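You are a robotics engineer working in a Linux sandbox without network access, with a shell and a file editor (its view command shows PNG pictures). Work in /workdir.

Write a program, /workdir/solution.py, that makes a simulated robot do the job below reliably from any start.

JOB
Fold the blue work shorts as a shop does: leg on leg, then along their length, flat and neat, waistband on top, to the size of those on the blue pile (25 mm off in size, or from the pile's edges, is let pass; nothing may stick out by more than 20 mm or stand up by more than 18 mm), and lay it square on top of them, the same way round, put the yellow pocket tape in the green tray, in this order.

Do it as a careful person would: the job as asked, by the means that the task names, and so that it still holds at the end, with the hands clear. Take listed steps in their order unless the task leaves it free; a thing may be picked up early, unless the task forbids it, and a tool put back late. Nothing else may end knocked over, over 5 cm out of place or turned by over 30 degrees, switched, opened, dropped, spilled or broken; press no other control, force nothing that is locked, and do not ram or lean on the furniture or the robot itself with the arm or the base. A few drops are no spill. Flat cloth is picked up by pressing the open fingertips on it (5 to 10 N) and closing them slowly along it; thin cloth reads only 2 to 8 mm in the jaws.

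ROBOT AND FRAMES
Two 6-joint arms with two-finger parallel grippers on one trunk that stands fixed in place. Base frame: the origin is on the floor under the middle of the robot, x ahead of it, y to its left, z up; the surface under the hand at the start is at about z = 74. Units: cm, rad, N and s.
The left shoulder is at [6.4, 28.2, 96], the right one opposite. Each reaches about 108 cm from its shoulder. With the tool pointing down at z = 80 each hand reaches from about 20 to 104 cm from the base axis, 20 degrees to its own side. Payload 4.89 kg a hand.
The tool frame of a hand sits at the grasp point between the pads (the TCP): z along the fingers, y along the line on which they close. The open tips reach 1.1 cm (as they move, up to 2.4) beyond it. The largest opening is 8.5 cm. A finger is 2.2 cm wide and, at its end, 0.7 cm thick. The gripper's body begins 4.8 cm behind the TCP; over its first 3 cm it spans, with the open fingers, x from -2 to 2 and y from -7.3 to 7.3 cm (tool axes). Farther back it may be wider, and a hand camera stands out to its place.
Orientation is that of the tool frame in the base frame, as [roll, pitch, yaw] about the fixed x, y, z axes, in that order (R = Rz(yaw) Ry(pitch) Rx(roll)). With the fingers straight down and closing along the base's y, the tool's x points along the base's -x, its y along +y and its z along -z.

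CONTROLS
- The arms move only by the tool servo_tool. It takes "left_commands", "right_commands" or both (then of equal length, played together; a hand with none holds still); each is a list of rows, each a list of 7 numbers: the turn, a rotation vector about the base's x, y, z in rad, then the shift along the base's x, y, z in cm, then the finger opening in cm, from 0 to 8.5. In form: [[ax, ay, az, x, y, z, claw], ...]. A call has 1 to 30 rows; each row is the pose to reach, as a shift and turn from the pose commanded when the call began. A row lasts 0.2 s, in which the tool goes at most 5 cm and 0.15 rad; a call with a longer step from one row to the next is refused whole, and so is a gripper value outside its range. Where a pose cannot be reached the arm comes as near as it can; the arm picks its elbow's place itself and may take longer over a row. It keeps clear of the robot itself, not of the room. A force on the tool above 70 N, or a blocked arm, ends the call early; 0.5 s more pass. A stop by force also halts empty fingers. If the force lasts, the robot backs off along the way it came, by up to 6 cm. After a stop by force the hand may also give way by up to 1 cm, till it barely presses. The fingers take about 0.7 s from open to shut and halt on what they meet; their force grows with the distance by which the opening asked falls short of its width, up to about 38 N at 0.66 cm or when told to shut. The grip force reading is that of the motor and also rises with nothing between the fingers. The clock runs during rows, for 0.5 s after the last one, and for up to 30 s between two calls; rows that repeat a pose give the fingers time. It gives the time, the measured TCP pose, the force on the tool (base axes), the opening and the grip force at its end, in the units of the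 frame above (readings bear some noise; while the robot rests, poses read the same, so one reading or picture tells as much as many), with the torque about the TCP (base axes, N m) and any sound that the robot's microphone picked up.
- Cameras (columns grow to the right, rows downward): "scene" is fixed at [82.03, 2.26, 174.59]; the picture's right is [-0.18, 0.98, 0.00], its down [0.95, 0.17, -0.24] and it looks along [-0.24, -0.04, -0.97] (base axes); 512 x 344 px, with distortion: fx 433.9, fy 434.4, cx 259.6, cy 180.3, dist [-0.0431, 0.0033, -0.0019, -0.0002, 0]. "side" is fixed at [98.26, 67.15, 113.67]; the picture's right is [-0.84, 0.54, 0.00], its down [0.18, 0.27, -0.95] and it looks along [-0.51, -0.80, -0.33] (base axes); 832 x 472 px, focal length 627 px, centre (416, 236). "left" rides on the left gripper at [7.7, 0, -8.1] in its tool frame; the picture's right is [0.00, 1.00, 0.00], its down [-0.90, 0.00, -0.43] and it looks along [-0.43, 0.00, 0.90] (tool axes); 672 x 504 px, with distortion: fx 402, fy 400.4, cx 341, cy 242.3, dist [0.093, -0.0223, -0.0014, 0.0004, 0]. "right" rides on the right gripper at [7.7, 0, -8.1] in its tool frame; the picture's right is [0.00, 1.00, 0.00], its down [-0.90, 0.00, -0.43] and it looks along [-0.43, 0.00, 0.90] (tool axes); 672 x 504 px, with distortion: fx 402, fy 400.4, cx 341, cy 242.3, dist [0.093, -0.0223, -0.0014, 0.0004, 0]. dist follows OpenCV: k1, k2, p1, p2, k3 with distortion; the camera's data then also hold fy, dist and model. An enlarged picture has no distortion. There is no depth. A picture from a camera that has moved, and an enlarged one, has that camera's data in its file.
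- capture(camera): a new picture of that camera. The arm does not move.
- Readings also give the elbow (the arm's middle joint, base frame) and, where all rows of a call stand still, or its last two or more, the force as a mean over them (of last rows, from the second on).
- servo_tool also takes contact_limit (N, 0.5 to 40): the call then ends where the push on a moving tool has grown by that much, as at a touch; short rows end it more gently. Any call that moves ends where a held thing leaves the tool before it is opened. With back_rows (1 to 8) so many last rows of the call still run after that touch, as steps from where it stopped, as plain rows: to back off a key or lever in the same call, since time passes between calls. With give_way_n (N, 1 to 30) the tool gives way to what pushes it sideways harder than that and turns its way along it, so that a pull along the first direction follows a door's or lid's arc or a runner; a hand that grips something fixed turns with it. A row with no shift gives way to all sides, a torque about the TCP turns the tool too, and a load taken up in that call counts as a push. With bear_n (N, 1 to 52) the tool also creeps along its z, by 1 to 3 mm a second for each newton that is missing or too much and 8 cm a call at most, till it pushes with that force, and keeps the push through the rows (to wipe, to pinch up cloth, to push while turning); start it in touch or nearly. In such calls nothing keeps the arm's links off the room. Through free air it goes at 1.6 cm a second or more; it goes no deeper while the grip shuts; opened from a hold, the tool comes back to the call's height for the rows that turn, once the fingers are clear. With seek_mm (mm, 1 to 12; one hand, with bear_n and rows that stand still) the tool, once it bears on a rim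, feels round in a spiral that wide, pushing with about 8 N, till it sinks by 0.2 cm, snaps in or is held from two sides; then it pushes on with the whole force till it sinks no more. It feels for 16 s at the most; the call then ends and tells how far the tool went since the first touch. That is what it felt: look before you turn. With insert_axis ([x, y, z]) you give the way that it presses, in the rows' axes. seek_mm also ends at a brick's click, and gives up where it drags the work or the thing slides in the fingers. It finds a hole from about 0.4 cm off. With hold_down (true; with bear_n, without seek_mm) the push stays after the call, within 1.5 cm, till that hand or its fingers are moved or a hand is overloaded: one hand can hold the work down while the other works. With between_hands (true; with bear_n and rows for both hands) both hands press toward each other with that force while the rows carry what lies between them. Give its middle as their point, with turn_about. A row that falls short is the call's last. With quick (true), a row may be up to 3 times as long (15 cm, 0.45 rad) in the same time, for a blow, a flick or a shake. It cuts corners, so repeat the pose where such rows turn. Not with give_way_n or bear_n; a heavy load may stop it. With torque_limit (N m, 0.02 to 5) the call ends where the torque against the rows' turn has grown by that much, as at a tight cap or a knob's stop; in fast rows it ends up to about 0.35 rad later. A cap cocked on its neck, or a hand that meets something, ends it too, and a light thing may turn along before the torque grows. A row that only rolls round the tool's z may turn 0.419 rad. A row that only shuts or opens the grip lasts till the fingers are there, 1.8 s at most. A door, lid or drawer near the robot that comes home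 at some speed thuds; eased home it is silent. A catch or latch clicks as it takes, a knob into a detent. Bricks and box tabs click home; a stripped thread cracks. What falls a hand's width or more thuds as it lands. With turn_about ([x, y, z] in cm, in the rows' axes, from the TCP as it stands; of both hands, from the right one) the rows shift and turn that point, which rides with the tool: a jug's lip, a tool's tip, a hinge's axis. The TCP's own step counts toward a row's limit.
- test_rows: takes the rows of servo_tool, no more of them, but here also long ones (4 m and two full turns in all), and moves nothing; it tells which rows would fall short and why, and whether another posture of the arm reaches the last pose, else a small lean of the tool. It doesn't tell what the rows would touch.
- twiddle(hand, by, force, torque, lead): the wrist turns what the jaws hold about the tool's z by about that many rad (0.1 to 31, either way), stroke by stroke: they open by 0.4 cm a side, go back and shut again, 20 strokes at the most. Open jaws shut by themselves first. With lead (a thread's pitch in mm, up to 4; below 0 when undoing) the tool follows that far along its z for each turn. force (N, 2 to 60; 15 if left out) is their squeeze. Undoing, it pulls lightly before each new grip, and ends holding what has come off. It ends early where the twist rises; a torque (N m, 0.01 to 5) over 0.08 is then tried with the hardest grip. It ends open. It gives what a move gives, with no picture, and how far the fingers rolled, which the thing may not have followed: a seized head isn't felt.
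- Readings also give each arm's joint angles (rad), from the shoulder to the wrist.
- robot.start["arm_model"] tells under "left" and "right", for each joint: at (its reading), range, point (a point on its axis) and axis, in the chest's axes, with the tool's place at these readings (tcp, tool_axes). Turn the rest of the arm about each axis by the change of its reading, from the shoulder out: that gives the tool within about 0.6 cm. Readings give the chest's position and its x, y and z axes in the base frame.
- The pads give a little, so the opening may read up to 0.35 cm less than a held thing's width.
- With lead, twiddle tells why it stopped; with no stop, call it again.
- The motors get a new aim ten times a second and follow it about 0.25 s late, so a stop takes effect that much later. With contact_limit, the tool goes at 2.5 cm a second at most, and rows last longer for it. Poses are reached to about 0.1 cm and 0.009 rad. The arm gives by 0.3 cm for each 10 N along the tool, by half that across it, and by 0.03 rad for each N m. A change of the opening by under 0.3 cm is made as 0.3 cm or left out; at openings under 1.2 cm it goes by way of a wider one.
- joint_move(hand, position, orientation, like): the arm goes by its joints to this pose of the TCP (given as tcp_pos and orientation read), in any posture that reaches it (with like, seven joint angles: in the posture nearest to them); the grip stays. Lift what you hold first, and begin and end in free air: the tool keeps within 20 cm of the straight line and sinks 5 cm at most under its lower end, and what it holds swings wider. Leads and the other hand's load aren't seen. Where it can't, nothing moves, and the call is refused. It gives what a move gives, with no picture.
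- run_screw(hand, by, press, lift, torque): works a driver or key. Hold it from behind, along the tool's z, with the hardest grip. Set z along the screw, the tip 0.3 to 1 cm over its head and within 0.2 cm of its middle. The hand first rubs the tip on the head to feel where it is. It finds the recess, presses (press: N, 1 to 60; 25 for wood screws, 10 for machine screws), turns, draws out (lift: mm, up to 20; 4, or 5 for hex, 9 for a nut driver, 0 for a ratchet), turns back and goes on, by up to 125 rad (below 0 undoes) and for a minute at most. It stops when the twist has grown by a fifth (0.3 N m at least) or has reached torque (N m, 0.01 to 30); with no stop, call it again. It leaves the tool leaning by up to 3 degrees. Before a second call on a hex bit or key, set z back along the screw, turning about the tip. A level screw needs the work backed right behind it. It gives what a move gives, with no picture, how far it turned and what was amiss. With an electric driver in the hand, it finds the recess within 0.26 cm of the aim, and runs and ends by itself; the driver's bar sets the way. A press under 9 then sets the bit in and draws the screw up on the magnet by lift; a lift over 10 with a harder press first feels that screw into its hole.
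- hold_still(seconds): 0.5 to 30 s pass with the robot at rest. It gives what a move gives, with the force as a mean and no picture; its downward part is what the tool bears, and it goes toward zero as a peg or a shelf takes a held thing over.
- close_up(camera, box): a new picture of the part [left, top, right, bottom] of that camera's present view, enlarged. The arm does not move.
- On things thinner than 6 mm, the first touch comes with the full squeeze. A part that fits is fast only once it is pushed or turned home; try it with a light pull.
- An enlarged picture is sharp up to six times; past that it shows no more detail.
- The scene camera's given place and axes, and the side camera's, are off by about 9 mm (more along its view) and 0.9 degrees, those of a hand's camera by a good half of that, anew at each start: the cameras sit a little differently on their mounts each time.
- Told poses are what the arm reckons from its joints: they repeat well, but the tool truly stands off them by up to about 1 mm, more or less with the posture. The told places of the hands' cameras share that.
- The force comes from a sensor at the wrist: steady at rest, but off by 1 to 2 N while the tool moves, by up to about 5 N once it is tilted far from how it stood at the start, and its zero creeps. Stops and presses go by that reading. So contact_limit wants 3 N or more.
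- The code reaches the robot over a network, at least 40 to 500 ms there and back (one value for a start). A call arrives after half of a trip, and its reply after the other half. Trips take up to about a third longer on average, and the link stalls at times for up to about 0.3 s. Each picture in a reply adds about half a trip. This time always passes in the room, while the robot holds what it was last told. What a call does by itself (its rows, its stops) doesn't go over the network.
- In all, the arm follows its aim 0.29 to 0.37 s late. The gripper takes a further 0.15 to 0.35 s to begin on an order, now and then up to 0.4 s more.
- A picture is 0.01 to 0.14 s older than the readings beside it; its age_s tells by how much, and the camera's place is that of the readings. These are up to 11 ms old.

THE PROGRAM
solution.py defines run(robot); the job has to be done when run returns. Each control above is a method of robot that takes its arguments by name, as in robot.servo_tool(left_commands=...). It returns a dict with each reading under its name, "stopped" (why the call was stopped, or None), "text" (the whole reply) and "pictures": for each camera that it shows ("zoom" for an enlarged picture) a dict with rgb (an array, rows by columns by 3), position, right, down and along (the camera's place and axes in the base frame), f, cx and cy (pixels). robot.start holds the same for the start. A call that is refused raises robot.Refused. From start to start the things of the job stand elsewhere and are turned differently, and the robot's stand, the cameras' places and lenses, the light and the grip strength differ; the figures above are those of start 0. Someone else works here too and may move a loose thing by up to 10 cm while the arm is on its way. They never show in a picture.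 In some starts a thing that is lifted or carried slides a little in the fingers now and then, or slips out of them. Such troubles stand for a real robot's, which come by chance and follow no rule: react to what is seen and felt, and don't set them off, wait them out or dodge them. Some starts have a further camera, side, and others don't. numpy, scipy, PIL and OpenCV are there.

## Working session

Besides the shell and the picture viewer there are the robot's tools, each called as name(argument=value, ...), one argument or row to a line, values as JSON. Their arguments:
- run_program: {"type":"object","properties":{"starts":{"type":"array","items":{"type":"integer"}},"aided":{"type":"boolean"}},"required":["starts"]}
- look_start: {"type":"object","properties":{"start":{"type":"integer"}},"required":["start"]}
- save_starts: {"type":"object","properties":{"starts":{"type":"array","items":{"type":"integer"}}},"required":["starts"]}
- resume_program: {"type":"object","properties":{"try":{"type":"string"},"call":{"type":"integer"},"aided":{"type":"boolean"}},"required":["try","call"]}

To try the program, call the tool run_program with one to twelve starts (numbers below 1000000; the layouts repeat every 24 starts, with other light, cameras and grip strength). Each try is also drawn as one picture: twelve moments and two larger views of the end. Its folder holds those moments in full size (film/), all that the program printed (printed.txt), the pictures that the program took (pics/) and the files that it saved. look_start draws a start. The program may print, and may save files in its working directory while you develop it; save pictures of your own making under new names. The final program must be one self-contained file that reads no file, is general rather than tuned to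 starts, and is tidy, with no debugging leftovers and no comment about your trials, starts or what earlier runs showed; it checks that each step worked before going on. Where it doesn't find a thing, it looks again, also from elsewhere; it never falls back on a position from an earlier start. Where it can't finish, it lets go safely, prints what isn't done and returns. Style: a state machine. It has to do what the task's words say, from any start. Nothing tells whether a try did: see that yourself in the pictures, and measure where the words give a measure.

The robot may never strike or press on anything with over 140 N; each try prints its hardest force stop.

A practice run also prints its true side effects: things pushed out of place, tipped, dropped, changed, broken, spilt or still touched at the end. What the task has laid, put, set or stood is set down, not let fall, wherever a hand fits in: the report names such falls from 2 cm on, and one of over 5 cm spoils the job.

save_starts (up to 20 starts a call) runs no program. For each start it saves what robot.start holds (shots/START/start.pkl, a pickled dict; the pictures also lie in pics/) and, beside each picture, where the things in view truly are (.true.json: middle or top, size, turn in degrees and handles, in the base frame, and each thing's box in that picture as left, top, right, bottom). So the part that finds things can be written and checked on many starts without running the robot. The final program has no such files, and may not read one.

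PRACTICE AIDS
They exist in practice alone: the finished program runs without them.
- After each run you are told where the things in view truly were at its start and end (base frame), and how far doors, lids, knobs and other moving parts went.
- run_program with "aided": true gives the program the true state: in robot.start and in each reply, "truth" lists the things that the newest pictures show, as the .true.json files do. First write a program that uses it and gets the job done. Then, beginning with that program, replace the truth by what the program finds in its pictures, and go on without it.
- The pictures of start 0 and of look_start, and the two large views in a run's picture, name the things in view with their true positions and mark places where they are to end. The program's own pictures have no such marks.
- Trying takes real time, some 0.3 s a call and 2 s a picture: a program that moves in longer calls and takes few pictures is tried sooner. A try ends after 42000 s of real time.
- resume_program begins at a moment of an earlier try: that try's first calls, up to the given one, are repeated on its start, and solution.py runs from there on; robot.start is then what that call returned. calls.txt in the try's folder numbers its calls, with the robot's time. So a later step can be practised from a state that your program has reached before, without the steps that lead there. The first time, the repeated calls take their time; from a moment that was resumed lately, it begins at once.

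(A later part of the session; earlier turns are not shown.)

```bash
cd /workdir/dev; sed -n 1,460p job.py
```

```text
# ---------------------------------------------------------------- the table

class Scene:
    """What is known of the table and of the things on it, and where there is room."""

    def __init__(self, arm):
        self.arm = arm
        self.table = self.pile = self.tray = self.tape = None

    def take_stock(self, pics):
        """Tells whether the pictures show all the things."""
        self.pile = find_pile(pics, self.table)
        self.tray = first(find_tray(pic, self.table) for pic in pics[::-1])
        self.tape = first(find_tape(pic, self.table) for pic in pics[::-1])
        return all((self.pile, self.tray, self.tape))

    def pile_mask(self):
        return Grid.fill(self.pile.place(PILE_OUTLINE))

    def tray_mask(self):
        return Grid.fill(self.tray.place(TRAY_OUTLINE))

    def shorts(self, pics):
        views = [TopView(pic, TABLE_Z + 0.7, self.table.mask) for pic in pics]
        inside = self.table.clearance(Grid.XY)
        cloth = Grid.morph(cloth_in(views) & (inside > 0.5) & ~Grid.morph(self.pile_mask(), cv2.MORPH_DILATE, 2.0), cv2.MORPH_CLOSE, 0.5)
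        parts = Grid.blobs(np.where(inside < 2.5, Grid.morph(cloth, cv2.MORPH_OPEN, 1.25), Grid.morph(cloth, cv2.MORPH_OPEN, 0.5)), 100.0)
        return Shorts(views, parts[0]) if parts else None

    def loose_mask(self):
        return self.tray_mask() | (np.linalg.norm(Grid.XY - self.tape.origin, axis=2) < 3.5)

    def from_things(self, xy):
        """How far a point lies from the pile, the tray and the tape."""
        return float(Grid.outside(self.pile_mask() | self.loose_mask())(xy))

    def room_to_pinch(self, xy):
        return self.table.clearance(xy) > 2.0 and self.from_things(xy) > 4.5

    def tape_is_parked(self):
        return (self.tray.origin - self.tape.origin) @ self.table.across > 0.0

    def parking_place(self, shorts, hand):
        """Free table within reach of that hand and of the right one, as far to the pile's side as can be."""
        places = Grid.XY[::2, ::2].reshape(-1, 2)
        free = (self.table.clearance(places) > 6.0) & (Grid.outside(self.pile_mask() | self.tray_mask())(places) > 7.0)
        free &= shorts.outside(places) > 8.0
        for arm in (self.arm[hand], self.arm["right"]):
            free &= np.abs(np.linalg.norm(places - arm.base[:2], axis=1) - 60.0) < 29.0
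        return places[free][np.argmin(places[free] @ (self.table.across + 0.5 * self.table.inward))] if free.any() else None

    def tape_yaw(self, liked):
        """The heading nearest to the liked one at which the open fingers stay clear of the tray and the pile."""
        outside, xy = Grid.outside(self.pile_mask() | self.tray_mask()), self.tape.origin
        yaws = [liked] if outside(xy) < 0.0 else liked + np.array([0.0, 30.0, -30.0, 60.0, -60.0, 90.0])
        return max(yaws, key=lambda yaw: min(*outside(xy + np.outer((-4.7, 4.7), left_of(direction(yaw)))), 3.0))

    def best_frame(self, yaws, lies, sweeps, reaches, liking, overhang=-2.0):
        """The frame in which cloth lies on free table, sweeps over no thing and is within the hands' reach."""
        origins = Grid.XY[::8, ::8].reshape(-1, 2)
        origins = origins[(self.table.clearance(origins) > -overhang) & (origins[:, 0] < 106.0)]
        pile, loose = Grid.morph(self.pile_mask(), cv2.MORPH_DILATE, 2.5), Grid.morph(self.loose_mask(), cv2.MORPH_DILATE, 7.0)
        off_table, fragile = self.table.clearance(Grid.XY) < 1.0, np.where(loose, 2.0, 0.1 * pile)
        best = (np.inf,)
        for yaw in yaws:
            frame = Frame((0.0, 0.0), yaw)
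            cost = liking(origins, yaw) + 400.0 * Grid.read(fragile, origins[:, None] + frame.place(sweeps)).mean(1)
            for points, weight in lies:
                places = origins[:, None] + frame.place(points)
                cost += weight * Grid.read(off_table, places).mean(1) + 3.0 * max(weight, 40.0) * Grid.read(pile | loose, places).mean(1)
            for hand, point, limit, weight in reaches:
                over = np.linalg.norm(origins + frame.place(point) - self.arm[hand].base[:2], axis=1) - limit
                cost += weight * (np.maximum(over, 0.0) + 0.08 * np.maximum(over + 10.0, 0.0))
            best = min(best, (cost.min(), yaw, *origins[np.argmin(cost)]))
        return Frame(best[2:], best[1])

    def place_to_spread(self, even=False, by_hems=False):
        """At the middle of the edge that the hands hold, with the cloth ahead of it.

        Shorts that hang evenly are laid with their seam within reach; only when held by the hems may they overhang for that.
        """
        shape = patch((0.0, 44.0), (-1.0, 1.0), 9)
        shape[:, 1] *= np.interp(shape[:, 0], (0.0, 16.0, 44.0), (29.0, 28.0, 19.0))
        shape[:, 1] -= 0.0 if even else np.interp(shape[:, 0], (0.0, 16.0, 44.0), (0.0, 5.0, 3.0))
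        held = shape[:, 0] < 6.0
        reaches = [(h, (0.0, -27.0 * SIDE[h]), 95.0, 3.0) for h in HANDS]
        far_hand = "left" if self.table.yaw > -20.0 else "right"
        reaches += [(OTHER[far_hand], (19.0, 0.0), 92.0, 4.0), (far_hand, (43.0, 0.0), 96.0, 4.0)] if even else []

        def liking(origins, yaw):
            hanging = np.maximum(2.0 - self.table.clearance(origins), 0.0)
            return 0.2 * abs(yaw - self.table.yaw) + 0.05 * np.abs(origins[:, 1]) + 0.3 * np.maximum(44.0 - origins[:, 0], 0.0) + 0.6 * hanging

        return self.best_frame(self.table.yaw + np.arange(-15.0, 31.0, 5.0), [(shape[~held], 150.0), (shape[held], 16.0 if by_hems else 150.0)],
                               shape, reaches, liking, 6.0 if by_hems else -2.0)

    def place_to_double(self, waist_hand, droop):
        """At the waist's end of the fold, with the waist's hand on its own side of the other."""
        shape, side, trailing = along_outline(HALF_SHORTS, 3.0), SIDE[waist_hand], direction(90.0 + droop)
        hem = shape[:, 0] < -36.0

        def liking(origins, yaw):
            setting_out = origins + Frame((0.0, 0.0), yaw).place((-26.0, 2.0) + 50.0 * trailing)
            cramped = np.maximum(80.0 - origins[:, 0], 0.0) + 4.0 * np.maximum(origins[:, 1] - 0.45 * origins[:, 0], 0.0)
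            return 0.4 * abs(side * yaw - 5.0) + 0.15 * cramped + 1.5 * np.maximum(37.0 - setting_out[:, 0], 0.0)

        return self.best_frame(side * np.arange(0.0, 56.0, 5.0), [(patch((-32.0, -22.0), (0.0, 29.0), 6), 300.0), (shape[~hem], 100.0), (shape[hem], 35.0)],
                               np.vstack([shape + trail * trailing for trail in (0.0, 10.0, 20.0)]),
                               [(waist_hand, (0.0, 0.0), 100.0, 3.0), (OTHER[waist_hand], (-24.0, 2.0), 97.0, 3.0), ("right", (-27.0, 25.0), 94.0, 3.0)], liking)


# ---------------------------------------------------------------- handling

Pinch = namedtuple("Pinch", "cost yaw pose")


class Hands:
    """The handling steps that the job is made of."""

    CLEAR_Z = TABLE_Z + 14.0
    NEAREST = 34.0
    LEAST_GAP = -3.0

    def __init__(self, body):
        self.body, self.arm = body, body.arm
        self.twist = {h: -90.0 for h in HANDS}
        self.misses = 0

    @staticmethod
    def aside(hand):
        return Pose(np.array([44.0, 46.0 * SIDE[hand], 116.0]), DOWN, WIDE)

    def above(self, hand, pose, height):
        """The pose raised, and drawn in or out as far as the reach asks."""
        pos = pose.pos + height * UP
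        to_base = (self.arm[hand].base - pos)[:2]
        step = at(unit(to_base) * np.sign(np.linalg.norm(to_base) - 55.0), 0.0)
        for _ in range(12):
            if not self.arm[hand].reaches(pos, pose.rot):
                pos = pos + step
        return pose._replace(pos=pos)

    def travel(self, goals, move=None):
        """Free hands go to the goals clear of the table; an idle hand makes way."""
        move = move or self.body.move()
        for idle in set(HANDS) - set(goals) - set(self.holding()):
            if self.body.gap({**goals, idle: move.end(idle)}) < 8.0:
                goals = {**goals, idle: self.aside(idle)}
        ends = {h: move.end(h) for h in HANDS}
        apart = np.array([0.0, 7.0 if self.body.gap(ends) < 2.0 else 0.0, 0.0])
        low = {h: self.above(h, ends[h]._replace(pos=ends[h].pos + SIDE[h] * apart), self.CLEAR_Z - ends[h].pos[2])
               for h in goals if ends[h].pos[2] < self.CLEAR_Z - 2.0}
        if low:
            move.to(low, step=6.0)
        wound = {h: Pose(None, turn(move.end(h).rot[:, 2], -self.arm[h].roll(move.end(h))) @ move.end(h).rot) for h, goal in goals.items()
                 if abs(self.arm[h].roll(goal) - self.arm[h].roll(move.end(h))) > 140.0}
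        return (move.to(wound, step=12.0) if wound else move).to(goals, step=10.0)

    def look(self, goals):
        self.travel(goals).wait(goals, 1).run()
        return [self.body.capture(hand) for hand in goals]

    def look_at(self, places, distance):
        """Pictures of a place for each hand, taken together where the arms leave each other room."""
        goals = {h: self.body.viewpoint(h, xy, distance) for h, xy in places.items()}
        if len(goals) == 2 and self.body.gap(goals) < 0.0:
            return [self.look({h: goal})[0] for h, goal in goals.items()]
        return self.look(goals)

    def look_over(self, centre, distance):
        return self.look({h: self.body.viewpoint(h, centre + (0.0, 15.0 * SIDE[h]), distance, 0.0) for h in HANDS})

    # -- the tape

    def tape_pose(self, hand, xy, yaw, z):
        """Fingers round the tape, closing across the heading yaw."""
        arm, pos = self.arm[hand], at(xy, z)
        yaw = arm.azimuth(pos) + wrap(yaw - arm.azimuth(pos), 180.0)
        rots = (tool(yaw, tilt, arm.azimuth(pos)) for tilt in sorted(range(-20, 31, 5), key=abs))
        return first(Pose(pos, rot) for rot in rots if arm.reaches(pos, rot) and arm.reaches(at(xy, TAPE_GRIP_Z - 1.0), rot))

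    def take_tape(self, hand, xy, yaw):
        pose = self.tape_pose(hand, xy, yaw, TAPE_GRIP_Z)
        if not pose:
            raise Trouble("the tape is out of reach")
        move = self.travel({hand: self.above(hand, pose, 9.0)._replace(grip=WIDE), OTHER[hand]: self.aside(OTHER[hand])})
        move.to({hand: self.above(hand, pose, 4.5)}, step=3.0).run()
        self.body.move().to({hand: pose}, step=1.0).run(contact_limit=8.0)
        self.body.move().to({hand: Pose(grip=3.8)}).run()
        self.check_tape(hand)

    def has_tape(self, hand):
        return self.body.aim[hand].grip == 3.8 and self.body.opening(hand) > 4.3

    def check_tape(self, hand):
        if not self.has_tape(hand):
            raise Trouble("the tape is not in the fingers")

    def carry_tape(self, hand, corners_of_way, yaw, things):
        """Carries the tape just over the table, rising only over the things in its way, given as (mask, height)."""
        way = [self.body.pos(hand)[:2], *corners_of_way]
        route = np.vstack([line_between(p, q, 4.0)[1:] for p, q in zip(way, way[1:])])
        heights = np.max([np.clip(10.0 - Grid.outside(mask)(np.vstack([way[:1], route])), 1.4, height) for mask, height in things], axis=0)
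        move = self.body.move().shift([hand], heights[0] * UP, step=3.0)
        for xy, height in zip(route, heights[1:]):
            pose = self.tape_pose(hand, xy, yaw, TAPE_GRIP_Z + height)
            if not pose:
                raise Trouble("the tape's way is out of reach")
            move.to({hand: pose}, step=6.0)
        return move

    def set_tape_down(self, hand):
        """Lowers the tape till it touches, then opens."""
        for _ in range(3):
            self.body.move().to({hand: Pose(at(self.body.pos(hand), TAPE_GRIP_Z - 0.1))}, step=0.6).play(contact_limit=4.0)
            if self.body.pos(hand)[2] < TAPE_GRIP_Z + 0.6:
                break
        self.body.move().shift([hand], 0.1 * UP, grip=self.body.opening(hand) + 1.4).wait([hand], 3).shift([hand], 6.0 * UP, step=3.0).run()

    # -- pinching cloth

    def pinch_options(self, hand, xy, yaw, slack=0, height=0.0, opening=4.5, leans=(0,)):
        """Open fingertips on the cloth at xy, closing across the heading yaw or nearly so."""
        arm, options = self.arm[hand], []
        azimuth, reach = arm.azimuth(xy), finger_reach(opening)
        for change, least in product(range(-slack, slack + 1, 15), leans):
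            turned = azimuth + wrap(yaw + change - azimuth, 180.0)
            for tilt in range(least, 46, 5):
                sin, cos = np.sin(np.radians(tilt)), np.cos(np.radians(tilt))
                pose = Pose(at(xy - (reach - 1.0) * sin * direction(turned), TABLE_Z + height + 0.6 + reach * cos + 0.9 * abs(sin)),
                            tool(turned, tilt), opening)
                if arm.reaches(pose.pos, pose.rot):
                    options.append(Pinch(abs(tilt) + 0.4 * abs(change), turned, pose))
                    break
        return sorted(options, key=lambda option: option.cost)

    def pinch_pair(self, places, **manner):
        """The most upright pinches at two places and headings that leave room between the arms, with their cost."""
        options = [self.pinch_options(h, *places[h], **manner)[:7] for h in HANDS]
        rated = [(self.body.gap({"left": left.pose, "right": right.pose}), left, right) for left, right in product(*options)]
        return min(((left.cost + right.cost + 8.0 * max(-gap, 0.0), {"left": left, "right": right})
                    for gap, left, right in rated if gap > self.LEAST_GAP), key=lambda r: r[0], default=(np.inf, None))

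    def note_twist(self, pinches):
        """Notes how the pinching hands stand to the line between both hands."""
        left, right = (pinches[h].pose.tip if h in pinches else self.tips()[h] for h in HANDS)
        self.twist.update({h: pinch.yaw - heading(left - right) for h, pinch in pinches.items()})

    def pinch(self, pinches, ease=0.0, rows=6):
        """Pinches the cloth up; if a hand misses, the pinching hands let go again."""
        poses = {h: pinch.pose for h, pinch in pinches.items()}
        self.note_twist(pinches)
        self.misses += 1
        move = self.travel({h: self.above(h, pose, 11.0) for h, pose in poses.items()})
        move.to({h: self.above(h, pose, 2.5) for h, pose in poses.items()}, step=4.3).to(poses, rows=2).run()
        self.body.move().wait(poses, 3).wait(poses, rows, grip=0.0).wait(poses, 4).run(bear_n=7.0)
        middle = np.mean([pose.pos for pose in poses.values()], axis=0)
        self.body.move().to({h: self.above(h, pose._replace(pos=pose.pos + ease * unit(middle - pose.pos), grip=0.0), 4.0)
                             for h, pose in poses.items()}, step=2.0).run()
        if not set(poses) <= set(self.holding()):
            self.let_go(self.body.move().to({h: Pose(pose.pos + 0.5 * UP) for h, pose in poses.items()}), poses)
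            raise Trouble("a pinch missed the cloth")
        self.misses = 0

    def holding(self):
        return [h for h in HANDS if self.body.aim[h].grip == 0.0 and self.body.opening(h) > 0.09]

    def check_holds(self, hands=HANDS):
        if not set(hands) <= set(self.holding()):
            raise Trouble("the cloth slipped out")

    def let_go(self, move, hands, opening=3.0):
        """Opens, and draws the fingers back along themselves."""
        move.wait(hands, 2, grip=opening).wait(hands, 3)
        move.to({h: Pose(move.end(h).pos - 2.5 * move.end(h).rot[:, 2]) for h in hands}, step=2.5)
        drawn = {h: Pose(move.end(h).pos + 2.0 * (UP - move.end(h).rot[:, 2]), move.end(h).rot) for h in hands}
        both = len(drawn) == 2 and self.as_turned({h: pose.tip for h, pose in drawn.items()}, {h: pose.rot for h, pose in drawn.items()})
        move.to(both or {h: self.arm[h].leaning(pose.tip, pose.rot) or pose for h, pose in drawn.items()}).play()

    # -- carrying cloth

    def tips(self):
        return {h: Pose(self.body.pos(h), self.body.rot(h)).tip for h in HANDS}

    def span(self):
        return dist(*self.tips().values())

    def held_at(self, hand, tip, yaw, lean=np.eye(3)):
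        """The pose of a hand that holds cloth, turned with it as far as the wrist allows."""
        azimuth = self.arm[hand].azimuth(tip)
        return self.arm[hand].leaning(tip, lean @ tool(azimuth + np.clip(wrap(yaw - azimuth), -145.0, 145.0)))

    def held_near(self, hand, xy, height, yaw):
        """The goal of one hand that holds cloth at that height over xy, or as near to it as the arm reaches."""
        nearer = (mix(xy, self.arm[hand].base[:2], share) for share in np.arange(0.0, 0.5, 0.03))
        pose = first(self.held_at(hand, at(place, TABLE_Z + height), yaw) for place in nearer)
        if not pose:
            raise Trouble("the arm cannot hold the cloth there")
        return {hand: pose}

    def parted(self, poses_for):
        """The poses for the least angle by which the hands lean apart to leave room between the arms, or None if out of reach."""
        options = []
        for poses in map(poses_for, range(0, 31, 6)):
            if not all(poses.values()):
                break
            options.append((self.body.gap(poses), poses))
            if options[-1][0] > -1.5:
                break
        return max(options, key=lambda option: option[0], default=(0.0, None))[1]

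    def pair(self, tips, roll=0.0):
        """Both hands with their fingertips there and rolled ahead round the line between them."""
        line = unit(tips["left"] - tips["right"])
        slope = np.degrees(np.arcsin(line[2]))
        return self.parted(lambda apart: {h: self.held_at(h, tips[h], heading(line) + self.twist[h],
                                                          turn(-line, roll) @ turn(np.cross(line, UP), slope - SIDE[h] * apart)) for h in HANDS})

    def as_turned(self, tips, rots):
        """Both hands with their fingertips there and turned so, as nearly as reach and room allow."""
        axis = np.cross(tips["left"] - tips["right"], UP)
        return self.parted(lambda apart: {h: self.arm[h].leaning(tips[h], turn(axis, -SIDE[h] * apart) @ rots[h]) for h in HANDS})

    def abreast(self, frame, ahead, span, height, roll=0.0):
        return self.pair({h: at(frame.place((ahead, -SIDE[h] * span / 2)), TABLE_Z + height) for h in HANDS}, roll)

    def carry(self, goals, lift, step):
        """Lifts both hands and takes them to the goals with an easy start and stop, keeping the cloth between them taut."""
        if not goals:
            raise Trouble("the arms cannot hold the cloth there")
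        move, starts = self.body.move(), dict(self.body.aim)
        spins = {h: Rotation.from_matrix(goals[h].rot @ starts[h].rot.T).as_rotvec() for h in HANDS}
        middles = [(p["left"].tip + p["right"].tip) / 2 for p in (starts, goals)]
        lines = [p["left"].tip - p["right"].tip for p in (starts, goals)]
        rows = max(max((dist(starts[h].tip, goals[h].tip) + lift) / step, np.linalg.norm(spins[h]) / (0.035 * step)) for h in HANDS)
        for s in np.linspace(0.0, 1.0, int(1.5 * rows) + 3)[1:-1]:
            s = s * s * (3 - 2 * s)
            middle = (1 - s) ** 2 * middles[0] + 2 * s * (1 - s) * (middles[0] + lift * UP) + s ** 2 * middles[1]
            half = unit(mix(*lines, s ** 2)) * mix(*np.linalg.norm(lines, axis=1), s) / 2
            poses = self.as_turned({h: middle + SIDE[h] * half for h in HANDS},
                                   {h: Rotation.from_rotvec(s ** 2 * spins[h]).as_matrix() @ starts[h].rot for h in HANDS})
            if poses:
                move.to(poses, step=12.0)
        return move.to(goals, step=12.0)

    def upend(self, upper, slope):
        """Raises one hand over the other, till the line between them has that slope and points away from the robot, and then both."""
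        tips, lower, span = self.tips(), OTHER[upper], self.span()
        start = heading(tips[upper] - tips[lower])

        def poses(height, advance, end):
            share = min((height - 4.0) / 16.0, 1.0)
            angle, way = np.radians(slope * share), at(direction(mix(start, end, share)), 0.0)
            low = at(tips[lower], TABLE_Z + height) + advance * span * (1.0 - np.cos(angle)) * way
            return self.pair({lower: low, upper: low + span * (np.cos(angle) * way + np.sin(angle) * UP)})

        paths = ([poses(height, advance, end) for height in (*np.linspace(6.0, 20.0, 9), 24.5, 29.0, 33.0)]
                 for end, advance in product(SIDE[upper] * np.array([5.0, 25.0, 45.0]), (0.6, 0.3, 0.0, -0.3)))
        return self.follow(self.body.move(), first(path for path in paths if all(path) and min(map(self.body.gap, path)) > self.LEAST_GAP))

    def tighten(self, most):
        """Draws the hands apart till the cloth is taut; returns the span."""
        self.check_holds()
        tips = self.tips()
        half = unit(tips["left"] - tips["right"]) * max(most - self.span(), 1.0) / 2
        self.body.move().to({h: Pose(self.body.pos(h) + SIDE[h] * half) for h in HANDS}, step=1.0).play(contact_limit=4.0)
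        self.check_holds()
        return self.span()

    def drape(self, ends, drag, depth, run, roll=0.0):
        """Poses that lay hanging cloth down by drawing it along the heading drag till the fingertips are at ends.

        The hands go well ahead just as the hem touches down, so that it trails and does not tuck under.
        """
        way = at(direction(drag), 0.0)
        drop = {h: depth + ends[h] @ way - min(end @ way for end in ends.values()) for h in HANDS}
        sunk = np.array([-4.0, 0.0, 8.0, max(drop.values())])
        behind = np.array([run - depth - 4.0, run - depth, min(run - depth, 4.0), 0.0])
        gone = np.r_[0.0, np.cumsum(np.hypot(np.diff(sunk), np.diff(sunk - behind)))]
        stages = np.r_[0.0, np.linspace(gone[1], gone[-1], int(gone[-1] / 4.6) + 1)]
        path = []
        for down, lag in zip(np.interp(stages, gone, sunk), np.interp(stages, gone, behind)):
            rise = {h: max(drop[h] - down, 0.0) for h in HANDS}
            path.append(self.pair({h: ends[h] + (rise[h] + 1.5) * UP - (rise[h] + lag) * way for h in HANDS},
                                  roll * max(3.0 * down / sunk[-1] - 2.0, 0.0)))
        return path + [self.pair(ends, roll)]

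    def longest_drape(self, ends, drag, depth, longest, roll=0.0):
        """The drape with the longest run that the arms can make."""
        for run, share in product(np.arange(longest, depth / 2, -3.0), (1.0, 0.5)):
            path = self.drape(ends, drag, depth, run, share * roll)
            if all(path) and all(p.tip[0] > self.NEAREST for p in path[0].values()) and min(map(self.body.gap, path[::-2])) > self.LEAST_GAP:
                return path
        return None

    def follow(self, move, path, step=7.0):
        if not (path and all(path)):
            raise Trouble("the arms cannot lay the cloth there")
        for poses in path:
            move.to(poses, step=step)
        return move


# ---------------------------------------------------------------- the job

class State(Enum):
    SURVEY = auto()
    CALIBRATE = auto()
    PARK_TAPE = auto()
    INSPECT = auto()
    LIFT_HEAP = auto()
    TAKE_TAIL = auto()
    FREE_A_HAND = auto()
    REGRIP = auto()
    SPREAD = auto()
    LEG_ON_LEG = auto()
    LAY_DOUBLED = auto()
    CHECK_LEGS = auto()
    FOLD = auto()
    FLING = auto()
    STACK = auto()
    CHECK_STACK = auto()
    UNSTACK = auto()
    STOW_TAPE = auto()
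    CHECK_TAPE = auto()
    DONE = auto()
    GIVE_UP = auto()


Lay = namedtuple("Lay", "frame ends")
Lay.__doc__ = "How the hands last laid the shorts down: the frame points from the two ends they held to the free end."


class Job:
    """The state machine: each state is the method of its name and returns the next state."""

    MOST_VISITS = 20
    MOST_TROUBLES = 6
    MOST_STACKINGS = 2
    LOOKOUTS = ((46.0, 27.0, 128.0, 0.0, -12.0), (58.0, 27.0, 134.0, 0.0, 18.0), (50.0, 48.0, 130.0, 25.0, 10.0), (72.0, 20.0, 130.0, 0.0, 25.0))
    SHORT_TAIL, LONG_TAIL = 51.0, 66.0
    HEM_SPAN = 58.0
    SHAKE_OUT = ((-28.5, 50.5), (-19.0, 50.5), (-9.5, 50.5), (0.0, 50.5), (-5.0, 43.5), (-10.0, 32.5), (-15.0, 21.5))
    UPENDED = 58.0
    LEANS = (-20, -10, 0, 10, 20, 30, 40)
    DROOP = 36.0
    SEAM_SHIFT = 0.3
    FOLD_AT = 26.8
    INSET = 2.5
    SWINGS = (((-1.0, 30.0), (-6.0, 30.0), (-13.0, 30.0), (-6.0, 31.0), (0.0, 29.0), (0.0, 19.0), (0.0, 9.0)),
              ((-1.5, 31.0), (-8.0, 31.0), (-17.0, 31.5), (-7.5, 33.0), (0.0, 31.0), (0.0, 20.0), (0.0, 8.0)),
              ((-1.5, 32.0), (-8.0, 32.0), (-17.0, 33.0), (-7.5, 34.0), (0.0, 27.0), (0.0, 15.0), (0.0, 8.0)))

    def __init__(self, robot):
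        self.body = Body(robot)
        self.hands = Hands(self.body)
        self.scene = Scene(self.body.arm)
        self.visits = Counter()
```

```bash
cd /workdir/dev; sed -n 461,900p job.py
```

```text
        self.undone = ["fold the shorts and lay them on the pile", "put the tape in the tray"]
        self.overview = []
        self.troubles = self.regrips = self.swings = 0
        self.by_hems, self.tail = False, self.SHORT_TAIL
        self.where = self.shorts = self.lay = self.seam = self.waist_hand = self.drape = self.doubled = self.handle = self.pile_edge = None

    def run(self):
        state = State.SURVEY
        while state not in (State.DONE, State.GIVE_UP):
            self.visits[state] += 1
            try:
                state = self.step(state) if self.visits[state] <= self.MOST_VISITS else State.GIVE_UP
                self.troubles = 0
            except (Trouble, self.body.robot.Refused) as trouble:
                print(f"{state.name}: {trouble}")
                self.troubles += 1
                state = self.after_trouble(state)
        if state is State.GIVE_UP:
            self.put_down()
        for task in self.undone:
            print("Not done:", task)

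    def step(self, state):
        return getattr(self, state.name.lower())()

    def after_trouble(self, state):
        held = self.hands.holding()
        if self.troubles > self.MOST_TROUBLES:
            return State.GIVE_UP
        if len(held) == 2:
            if self.troubles > 2:
                return State.FREE_A_HAND
            return state if state in (State.LAY_DOUBLED, State.FLING, State.STACK) else State.SPREAD
        if held:
            return State.TAKE_TAIL
        if state in (State.SURVEY, State.CALIBRATE, State.PARK_TAPE, State.CHECK_STACK, State.UNSTACK, State.STOW_TAPE, State.CHECK_TAPE):
            return state
        return State.CHECK_LEGS if state in (State.CHECK_LEGS, State.FOLD) else State.INSPECT

    def free_a_hand(self):
        """Where the two hands cannot go on together, the one nearer to the robot lets go."""
        tips = self.hands.tips()
        hand = min(HANDS, key=lambda h: tips[h][0])
        self.body.move().wait([hand], 5, grip=4.0).run()
        self.body.move().shift([hand], np.array([-8.0, 8.0 * SIDE[hand], 4.0]), step=2.0).play()
        return State.TAKE_TAIL

    def put_down(self):
        """Sets down whatever the hands hold and raises them."""
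        try:
            self.drop_tape()
            held = self.hands.holding()
            if held:
                self.body.move().to({h: Pose(at(self.body.pos(h), TABLE_Z + 8.0)) for h in held}, step=2.0).play(contact_limit=6.0)
                self.hands.let_go(self.body.move(), held)
            self.hands.travel({h: Pose(np.array([46.0, 30.0 * SIDE[h], 115.0]), DOWN, WIDE) for h in HANDS}).play()
        except (Trouble, self.body.robot.Refused) as trouble:
            print("While letting go:", trouble)

    # -- finding the things

    def survey(self):
        pics, self.body.mounting = [], {}
        for x, y, z, yaw, tilt in self.LOOKOUTS:
            pics += self.hands.look({h: Pose(np.array([x, SIDE[h] * y, z]), tool(SIDE[h] * yaw, tilt), WIDE) for h in HANDS})
            if len(pics) > 2:
                self.scene.table = Table([TopView(pic) for pic in pics])
                self.shorts = self.scene.take_stock(pics) and self.scene.shorts(pics)
                if self.shorts:
                    self.overview, self.where = pics, self.shorts.middle
                    return State.CALIBRATE
        raise Trouble("not all the things are in view")

    def calibrate(self):
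        """Each hand's camera sights one thing from several sides, which tells how it sits on its mount."""
        scene = self.scene
        things = sorted([(scene.tape, find_tape, TAPE_LABEL_Z), (scene.tray, find_tray, TRAY_MIDDLE_Z)], key=lambda t: -t[0].origin[1])
        marks, pics = dict(zip(HANDS, things)), []
        for distance, swing in ((50.0, -55.0), (32.0, 55.0)):
            goals = {h: self.body.viewpoint(h, mark.origin, distance, self.body.arm[h].azimuth(mark.origin) + SIDE[h] * swing)
                     for h, (mark, _, _) in marks.items()}
            pics += self.hands.look(goals) if self.body.gap(goals) > 0.0 else [self.hands.look({h: goals[h]})[0] for h in HANDS]
        pics, errors = self.overview + pics, {}
        for hand, (_, find, z) in marks.items():
            seen = [(pic, find(pic, scene.table)) for pic in pics if pic["camera"] == hand]
            if seen[-1][1] and seen[-2][1]:
                error, miss = mounting_error([(pic, at(mark.origin, z)) for pic, mark in seen if mark])
                errors.update({hand: error} if miss < 0.5 else {})
        if len(errors) < 2 and self.visits[State.CALIBRATE] < 3:
            return State.SURVEY
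        self.body.mounting = errors
        pics = [remounted(pic, errors.get(pic["camera"], np.zeros(6))) for pic in pics]
        scene.table = Table([TopView(pic) for pic in pics[:len(self.overview)]])
        return State.PARK_TAPE if scene.take_stock(pics) else State.SURVEY

    def see_tape(self, hand):
        """Looks for the tape from close by, then from farther off, then all over the table."""
        table = self.scene.table
        for place, distance in ((self.scene.tape.origin, 34.0), (self.scene.tape.origin, 60.0),
                                (table.middle + 25.0 * table.across, 70.0), (table.middle - 25.0 * table.across, 70.0)):
            pic, = self.hands.look_at({hand: place}, distance)
            tape = find_tape(pic, table)
            if tape:
                self.scene.tape, self.scene.tray = tape, find_tray(pic, table) or self.scene.tray
                return tape.origin
        raise Trouble("the tape is not in view")

    def see_tray(self, hand):
        for distance in (36.0, 62.0):
            tray = find_tray(self.hands.look_at({hand: self.scene.tray.origin}, distance)[0], self.scene.table)
            if tray:
                self.scene.tray = tray
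                return tray
        raise Trouble("the tray is not in view")

    # -- the tape

    def hand_for(self, *places):
        """The hand for which none of the places is very near or very far."""
        return min(HANDS, key=lambda h: max(abs(dist(place, self.body.arm[h].base[:2]) - 58.0) for place in places))

    def drop_tape(self):
        for hand in filter(self.hands.has_tape, HANDS):
            self.hands.set_tape_down(hand)

    def park_tape(self):
        """Moves the tape out of the way of the shorts, to the far side of the tray; the left hand brings it to the right one."""
        scene = self.scene
        self.drop_tape()
        hand = "right" if dist(scene.tape.origin, self.body.arm["right"].base[:2]) < 90.0 else "left"
        place = scene.parking_place(self.shorts, hand)
        if place is None or scene.tape_is_parked() or dist(place, scene.tape.origin) < 4.0 or self.visits[State.PARK_TAPE] > 7:
            return State.INSPECT
        start = self.see_tape(hand)
        bend = mix(start + ((place - start) @ scene.table.inward) * scene.table.inward, place, 0.25)
        yaw = scene.tape_yaw(scene.table.yaw)
        self.hands.take_tape(hand, start, yaw)
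        way = [bend, place] if scene.table.clearance(bend) > 4.0 else [place]
        self.hands.carry_tape(hand, way, yaw, [(scene.pile_mask() | scene.tray_mask(), 4.4), (self.shorts.mask, 10.0)]).run()
        self.hands.check_tape(hand)
        self.hands.set_tape_down(hand)
        scene.tape = Frame(place, 0.0)
        return State.PARK_TAPE

    def stow_tape(self):
        scene = self.scene
        self.drop_tape()
        hand = self.hand_for(scene.tape.origin, scene.tray.origin)
        tray = self.see_tray(hand)
        self.hands.take_tape(hand, self.see_tape(hand), scene.tape_yaw(tray.yaw + 90.0))
        tray = scene.tray
        move = self.body.move().shift([hand], 4.2 * UP, step=2.5)
        goal = self.hands.tape_pose(hand, tray.origin, tray.yaw + 90.0, TAPE_GRIP_Z + 4.2)
        if not goal:
            raise Trouble("the tray is out of reach")
        move.to({hand: goal}, smooth=True).run()
        self.hands.check_tape(hand)
        self.hands.set_tape_down(hand)
        scene.tape = tray
        return State.CHECK_TAPE

    def check_tape(self):
        hand = self.hand_for(self.scene.tray.origin)
        along, across = np.abs(self.scene.tray.local(self.see_tape(hand)))
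        if along > 4.5 or across > 1.8:
            return State.STOW_TAPE
        self.undone.remove("put the tape in the tray")
        return State.DONE

    # -- opening the shorts out

    def inspect(self):
        """Looks at how the shorts lie and chooses the next step."""
        scene, table = self.scene, self.scene.table
        for distance in (60.0, 66.0, 72.0):
            pics = self.hands.look_over(self.where, distance)
            self.shorts = scene.shorts(pics)
            self.where = self.shorts.middle if self.shorts else table.middle + 15.0 * table.across
            if self.shorts and self.shorts.all_in_view(table):
                break
        if not self.shorts:
            return State.UNSTACK if self.visits[State.FLING] else State.SURVEY
        scene.tray = first(find_tray(pic, table) for pic in pics) or scene.tray
        tape = first(find_tape(pic, table) for pic in pics)
        if tape and dist(tape.origin, scene.tape.origin) > 4.0:
            scene.tape = tape
            return State.PARK_TAPE
        if not self.lay or self.shorts.area < 900.0:
            return State.LIFT_HEAP
        self.seam = seam, crotch = self.shorts.centre_seam(self.lay.frame)
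        widths, slack = self.shorts.widths(seam), min(0.15 * (self.visits[State.SPREAD] - 2), 0.8)
        if (abs(dist(seam.origin, crotch) - RISE) < 2.3 + slack and self.shorts.band(seam) > BAND - 1.0 - slack
                and -2.0 - 2.0 * slack < widths.min() and widths.max() < 4.5 + 2.0 * slack):
            return State.LEG_ON_LEG
        return State.REGRIP

    def next_try(self, options):
        """The best option, or after pinches that missed one of the next best."""
        return options[self.hands.misses % len(options)]

    def pinch(self, pinches, **manner):
        self.hands.pinch(pinches, **manner)
        self.lay = self.handle = None

    def lift_heap(self):
        """One hand lifts the shorts by the handle that an earlier step found, or else by a corner at their near side."""
        mask, inward = self.shorts.mask, self.scene.table.inward
        places = [(tip + 3.0 * way, way) for tip, way, angle in sorted(corners(mask, 5.0), key=lambda c: c[2] + 3.0 * c[0] @ inward)]
        places.append((Grid.XY.reshape(-1, 2)[np.argmax(Grid.depth(mask))], inward))
        if self.handle is not None:
            way = inward_at(mask, self.handle)
            places[:0] = [(self.handle + inset * way, way) for inset in (2.0, 4.0, 6.0)]
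        self.tail = self.LONG_TAIL if self.shorts.area > 900.0 else self.SHORT_TAIL
        options = [{hand: pinch} for xy, way in places if self.scene.room_to_pinch(xy) for hand in HANDS if hand == "left" or xy[1] < -20.0
                   for pinch in self.hands.pinch_options(hand, xy, heading(way), 45)[:1]]
        if not options:
            return State.UNSTACK
        self.pinch(self.next_try(options))
        return State.TAKE_TAIL

    def take_tail(self):
        """The holding hand trails the shorts across the table, and the other pinches a corner of their far end.

        The hand sinks slowly while the end touches down, so that the end does not tuck under.
        """
        hands, table, holder = self.hands, self.scene.table, first(self.hands.holding())
        if not holder:
            return State.INSPECT
        taker, side, frame = OTHER[holder], SIDE[holder], self.scene.place_to_spread()
        frame = frame.moved((0.0, side * max(dist(frame.place((16.0, 0.0)), self.body.arm[taker].base[:2]) - 88.0, 0.0)))
        self.where, self.by_hems, self.regrips = frame.place((16.0, 0.0)), False, 0
        farthest = first(across for across in np.arange(4.0 - 0.73 * self.tail, -33.0) if table.clearance(frame.place((16.0, across * side))) > 2.0) or -33.0

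        def hold(across, height):
            return hands.held_near(holder, frame.place((16.0, across * side)), height, frame.yaw)

        for across, height in ((farthest, 0.48 * self.tail), (-22.0, 13.0)):
            tip = hands.tips()[holder]
            clear = max(tip[2] - TABLE_Z, 33.6 if self.scene.from_things(tip[:2]) > 12.0 else 58.0)
            move = hands.travel({taker: hands.aside(taker)}) if hands.tips()[taker][1] * side > -35.0 else self.body.move()
            move.to(hands.held_near(holder, tip[:2], clear, frame.yaw), step=6.0).to(hold(22.0, min(self.tail + 10.0, 72.0)), step=6.0)
            move.to(hold(22.0, self.tail + 3.5), rows=3).to(hold(-5.0, self.tail - 5.0), step=7.5)
            move.to(hold(across + 7.0, height + 2.0), step=6.0).to(hold(across, height))
            hands.travel({taker: self.body.viewpoint(taker, frame.place((14.0, 4.0 * side)), 48.0)}, move).wait([taker], 1).run()
            hands.check_holds([holder])
            pinch = self.tail_pinch(taker, frame)
            if pinch and hands.misses < 4:
                hands.pinch({taker: pinch})
                hands.twist = {holder: -90.0, taker: pinch.yaw - frame.yaw - 90.0}
                return State.SPREAD
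        move = hands.travel({taker: hands.aside(taker)}).to(hold(-8.0, 40.0), step=6.0)
        hands.let_go(move.to(hold(-8.0, 2.0)), [holder])
        return State.INSPECT

    def tail_pinch(self, hand, frame):
        """A pinch at the near corner of the end that trails on the table, the farther inside the more have missed."""
        tail = self.scene.shorts([self.body.capture(hand)])
        if not tail:
            return None
        line = Grid.outline(tail.mask)
        end = line[np.argmax(frame.local(line) @ (-0.93, -0.37 * SIDE[hand]))]
        way = inward_at(tail.mask, end)
        places = filter(self.scene.room_to_pinch, (end + inset * way for inset in np.arange(2.5 + self.hands.misses, 9.0)))
        return first(pinch for xy in places for pinch in self.hands.pinch_options(hand, xy, heading(way), 45))

    def corner_pinches(self, tips, most_inset):
        """Pinches for both hands as near to two corners as room and reach allow, or None."""
        def place(hand, tip):
            way = inward_at(self.shorts.mask, tip)
            spots = filter(self.scene.room_to_pinch, (tip + inset * way for inset in np.arange(3.0 + self.hands.misses % 3, most_inset + 0.1)))
            return first((xy, heading(way)) for xy in spots if self.hands.pinch_options(hand, xy, heading(way), 45))

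        options = []
        for order in (tips, tips[::-1]):
            places, askew = {h: place(h, tip) for h, tip in zip(HANDS, order)}, abs(wrap(heading(order[0] - order[1]) - 90.0))
            if all(places.values()) and askew < 100.0:
                cost, pinches = self.hands.pinch_pair(places, slack=45)
                options.append((cost + askew, pinches))
        return min(options, key=lambda option: option[0], default=(0.0, None))[1]

    def regrip(self):
        """Takes the two corners that are most likely the outer ends of the hems."""
        shorts, (frame, ends), (_, crotch) = self.shorts, self.lay, self.seam
        outermost = [shorts.farthest(-SIDE[h] * frame.b) for h in HANDS]
        apex = shorts.farthest(frame.a)
        pairs = [[apex, corner] for corner in sorted(outermost, key=lambda corner: -dist(corner, apex))]
        self.by_hems = dist(*ends) > WAIST + 3.0 and shorts.notch(*ends) > 2.3
        if dist(*ends) < WAIST + 3.0:
            pairs.insert(0, shorts.two_corners(frame, 0.8))
        elif self.by_hems:
            pairs.insert(0, outermost)
        pinches = first(self.corner_pinches(pair, 10.0) for pair in pairs if dist(*pair) > 25.0)
        if not pinches or self.regrips >= 2:
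            self.handle = max(outermost, key=lambda corner: dist(corner, crotch)) if self.by_hems else apex
            return State.LIFT_HEAP
        self.pinch(pinches, ease=1.0)
        self.regrips, self.tail = self.regrips + 1, self.LONG_TAIL
        return State.SPREAD

    def spread(self):
        """Both hands open the shorts to their natural width, shake them out and draw them back onto the table."""
        hands, frame = self.hands, self.scene.place_to_spread(self.tail == self.LONG_TAIL, self.by_hems)
        (back, height), self.where = self.SHAKE_OUT[0], frame.place((19.0, 0.0))
        reach = first(ahead for ahead in np.arange(46.0, 20.0, -1.0) if hands.abreast(frame, ahead + 3.0, self.HEM_SPAN, height)) or 20.0
        hands.carry(hands.abreast(frame, reach + back, min(hands.span(), self.HEM_SPAN - 4.0), height, 25.0), 10.0, 8.0).run()
        span = hands.tighten(self.HEM_SPAN + 1.5) - 1.5
        stages = [(reach + ahead, level, 25.0) for ahead, level in self.SHAKE_OUT[1:]]
        stages += [*np.linspace(stages[-1], (3.0, 3.1, 0.0), 8)[1:], (1.5, 2.0, 0.0), (0.0, 1.2, 0.0)]
        hands.follow(self.body.move(), list(filter(None, (hands.abreast(frame, ahead, span, level, roll) for ahead, level, roll in stages))), 14.5).run()
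        hands.check_holds()
        overhang = max(1.0 - self.scene.table.clearance(frame.origin), 0.0)
        self.lay = Lay(frame, [tip[:2] + overhang * frame.a for tip in hands.tips().values()])
        hands.let_go(self.body.move(), HANDS, 4.0)
        return State.INSPECT

    # -- folding

    def leg_on_leg(self):
        """Lifted by both ends of the centre seam, the shorts hang leg on leg."""
        hands, (seam, notch) = self.hands, self.seam
        top, crotch = seam.place([(-1.7, self.SEAM_SHIFT), (3.2 - dist(seam.origin, notch), self.SEAM_SHIFT)])
        yaw, span = heading(top - crotch), dist(top, crotch) + 0.3
        options = [(*hands.pinch_pair({h: (top, yaw + skew), OTHER[h]: (crotch, yaw - skew)}, leans=self.LEANS), h, skew) for h in HANDS for skew in (0.0, -15.0, 15.0)]
        for _, pinches, waist_hand, _ in sorted((o for o in options if o[1]), key=lambda o: o[0] - 20.0 * SIDE[o[2]] + 2.0 * abs(o[3])):
            frame = self.scene.place_to_double(waist_hand, self.DROOP)
            ends = {waist_hand: at(frame.place((-3.2, 2.0)), TABLE_Z + 1.5), OTHER[waist_hand]: at(frame.place((-3.2 - span, 2.0)), TABLE_Z + 1.5)}
            hands.note_twist(pinches)
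            path = hands.longest_drape(ends, frame.yaw + 90.0 - self.DROOP, 33.5, 50.0, 45.0 * SIDE[waist_hand])
            if path:
                self.pinch(pinches, rows=10)
                self.doubled, self.where, self.drape, self.waist_hand = frame, frame.place((-23.0, 14.0)), path, waist_hand
                return State.LAY_DOUBLED
        return State.REGRIP

    def lay_doubled(self):
        """The shorts rise waist first, so that their legs fall free, and are then drawn out on their side."""
        hands = self.hands
        if hands.tips()[self.waist_hand][2] < TABLE_Z + 12.0:
            hands.upend(self.waist_hand, self.UPENDED).wait(HANDS, 3).run()
            hands.check_holds()
        hands.carry(self.drape[0], 8.0, 6.0).wait(HANDS, 3).run()
        hands.check_holds()
        hands.follow(self.body.move(), self.drape[1:]).run()
        hands.check_holds()
        hands.let_go(self.body.move(), HANDS, 2.6)
        return State.CHECK_LEGS

    def check_legs(self):
        scene = self.scene
        pics = self.hands.look_at({"left": self.where, "right": scene.pile.place(PILE_SIZE / 2)}, 54.0)
        scene.pile = find_pile(pics[1:], scene.table) or find_pile(pics, scene.table) or scene.pile
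        self.shorts = scene.shorts(pics[:1])
        if not self.shorts:
            return State.INSPECT
        self.doubled = self.shorts.doubled(self.doubled)
        shape = self.doubled.place(HALF_SHORTS)
        lacking, (beyond, where) = self.shorts.lacks(shape, scene.table), self.shorts.beyond(shape)
        if max(lacking, beyond) < 3.4 + 0.4 * self.visits[State.LAY_DOUBLED]:
            return State.FOLD
        self.handle = where if beyond > 2.5 else None
        return State.INSPECT

    def fold(self):
        """Lifted by both ends of the line across them, the doubled shorts hang folded along their length."""
        frame = self.doubled
        width = 10.0 + self.shorts.edge(frame.place((-self.FOLD_AT, 10.0)), frame.b, 25.0)
        _, pinches = self.hands.pinch_pair({h: (frame.place((-self.FOLD_AT, b)), frame.yaw + 90.0) for h, b in zip(HANDS, (self.INSET, width - self.INSET))},
                                           height=0.3, opening=6.0, leans=self.LEANS)
        if not pinches:
            return State.INSPECT
        self.pinch(pinches, rows=10)
        self.pile_edge, self.swings = far_edge(self.body.capture("scene"), self.scene.pile, self.scene.table), 0
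        return State.FLING

    def over_pile(self, ahead, height, span, roll=0.0, lead=0.0):
        """Both hands hold the fold that far over the pile, the right one ahead by lead."""
        pile = self.scene.pile
        places = (ahead, self.INSET + 0.4), (ahead + lead, self.INSET + 0.4 + np.sqrt(span ** 2 - lead ** 2))
        tips = {h: at(pile.place(ab), PILE_TOP + height) for h, ab in zip(HANDS, places)}
        return first(self.hands.pair(tips, share * roll) for share in (1.0, 0.7, 0.4, 0.0))

    def swing(self, reach, span):
        """Poses that swing the hanging shorts back and then out, and bring the hands down that far over the pile."""
        starts = list(filter(None, (self.over_pile(2.5, 19.0, span, roll, 2.0) for roll in (30.0, 15.0, 0.0))))
        shifts = np.array([at((reach - 2.5 + ahead) * self.scene.pile.a, height - 19.0) for ahead, height in self.SWINGS[self.swings % len(self.SWINGS)]])
        paths = [first(self.body.arm[h].leaning_path(start[h].tip + shifts, start[h].rot, 0.8) for start in starts) for h in HANDS]
        return [dict(zip(HANDS, poses)) for poses in zip(*paths)] if all(paths) else None

    def fling(self):
        """A short swing lays the waistband beyond the pile; a first pull back shows whether it lies stretched out."""
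        hands, span, pile, table = self.hands, self.hands.span(), self.scene.pile, self.scene.table
        reach = first(ahead for ahead in np.arange(20.0, 5.0, -1.0) if (ahead <= 16.0 or table.clearance(pile.place((ahead + 19.0, 0.0))) > 0.0)
                      and self.swing(ahead, span))
        if not reach:
            raise Trouble("the pile is out of reach")
        swing, pause = self.swing(reach, span), min(reach - 3.0, 9.0)
        self.where = pile.place((13.0, -15.0))
        self.swings += 1
        hands.carry(swing[0], 30.0, 5.0).wait(HANDS, 5).run()
        hands.check_holds()
        hands.follow(self.body.move(), swing[1:], 14.9).run()
        drawn = [self.over_pile(mix(reach - 2.0, pause, s), mix(7.5, 3.5, s), span, mix(30.0, 42.0, s), mix(2.0, 0.7, s)) for s in np.linspace(0.0, 1.0, 4)]
        hands.follow(self.body.move(), list(filter(None, drawn)), 5.0).run()
        hands.check_holds()
        gains = far_edge(self.body.capture("scene"), pile, table) - self.pile_edge
        tucked_under = np.sum(gains < min(3.3, reach - 9.0)) > 2
        return State.FLING if tucked_under and self.swings < 2 * len(self.SWINGS) else State.STACK

    def stack(self):
        """Draws the shorts back till they lie square on the pile."""
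        hands, span = self.hands, self.hands.span()
        hands.follow(self.body.move(), [self.over_pile(4.0, 2.6, span, 47.0), self.over_pile(2.5, 2.3, span, 50.0), self.over_pile(2.5, 1.3, span, 50.0)], 3.0).run()
        hands.check_holds()
        hands.let_go(self.body.move(), HANDS, 2.6)
        return State.CHECK_STACK

    def check_stack(self):
        scene = self.scene
        view = self.body.viewpoint("right", scene.pile.place(PILE_SIZE / 2), 47.0 + 3.0 * (self.visits[State.CHECK_STACK] % 3))
        self.hands.travel({"left": self.hands.aside("left"), "right": view}).wait(HANDS, 1).run()
        fault = stack_fault(self.body.capture("right"), scene.pile, scene.table)
        if fault:
            print("CHECK_STACK:", fault)
            return State.UNSTACK if self.visits[State.STACK] < self.MOST_STACKINGS else State.STOW_TAPE
        self.undone.pop(0)
        return State.STOW_TAPE

    def unstack(self):
        """Takes badly laid shorts off the pile again."""
        pile = self.scene.pile
        self.pinch(self.next_try([{"right": pinch} for ab in ((24.0, 3.0), (12.0, 12.0), (5.0, 5.0), (5.0, 20.0), (15.0, 24.0))
                                  for pinch in self.hands.pinch_options("right", pile.place(ab), pile.yaw, 45, PILE_TOP - TABLE_Z + 0.6)[:1]]))
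        return State.TAKE_TAIL


def run(robot):
    Job(robot).run()
```

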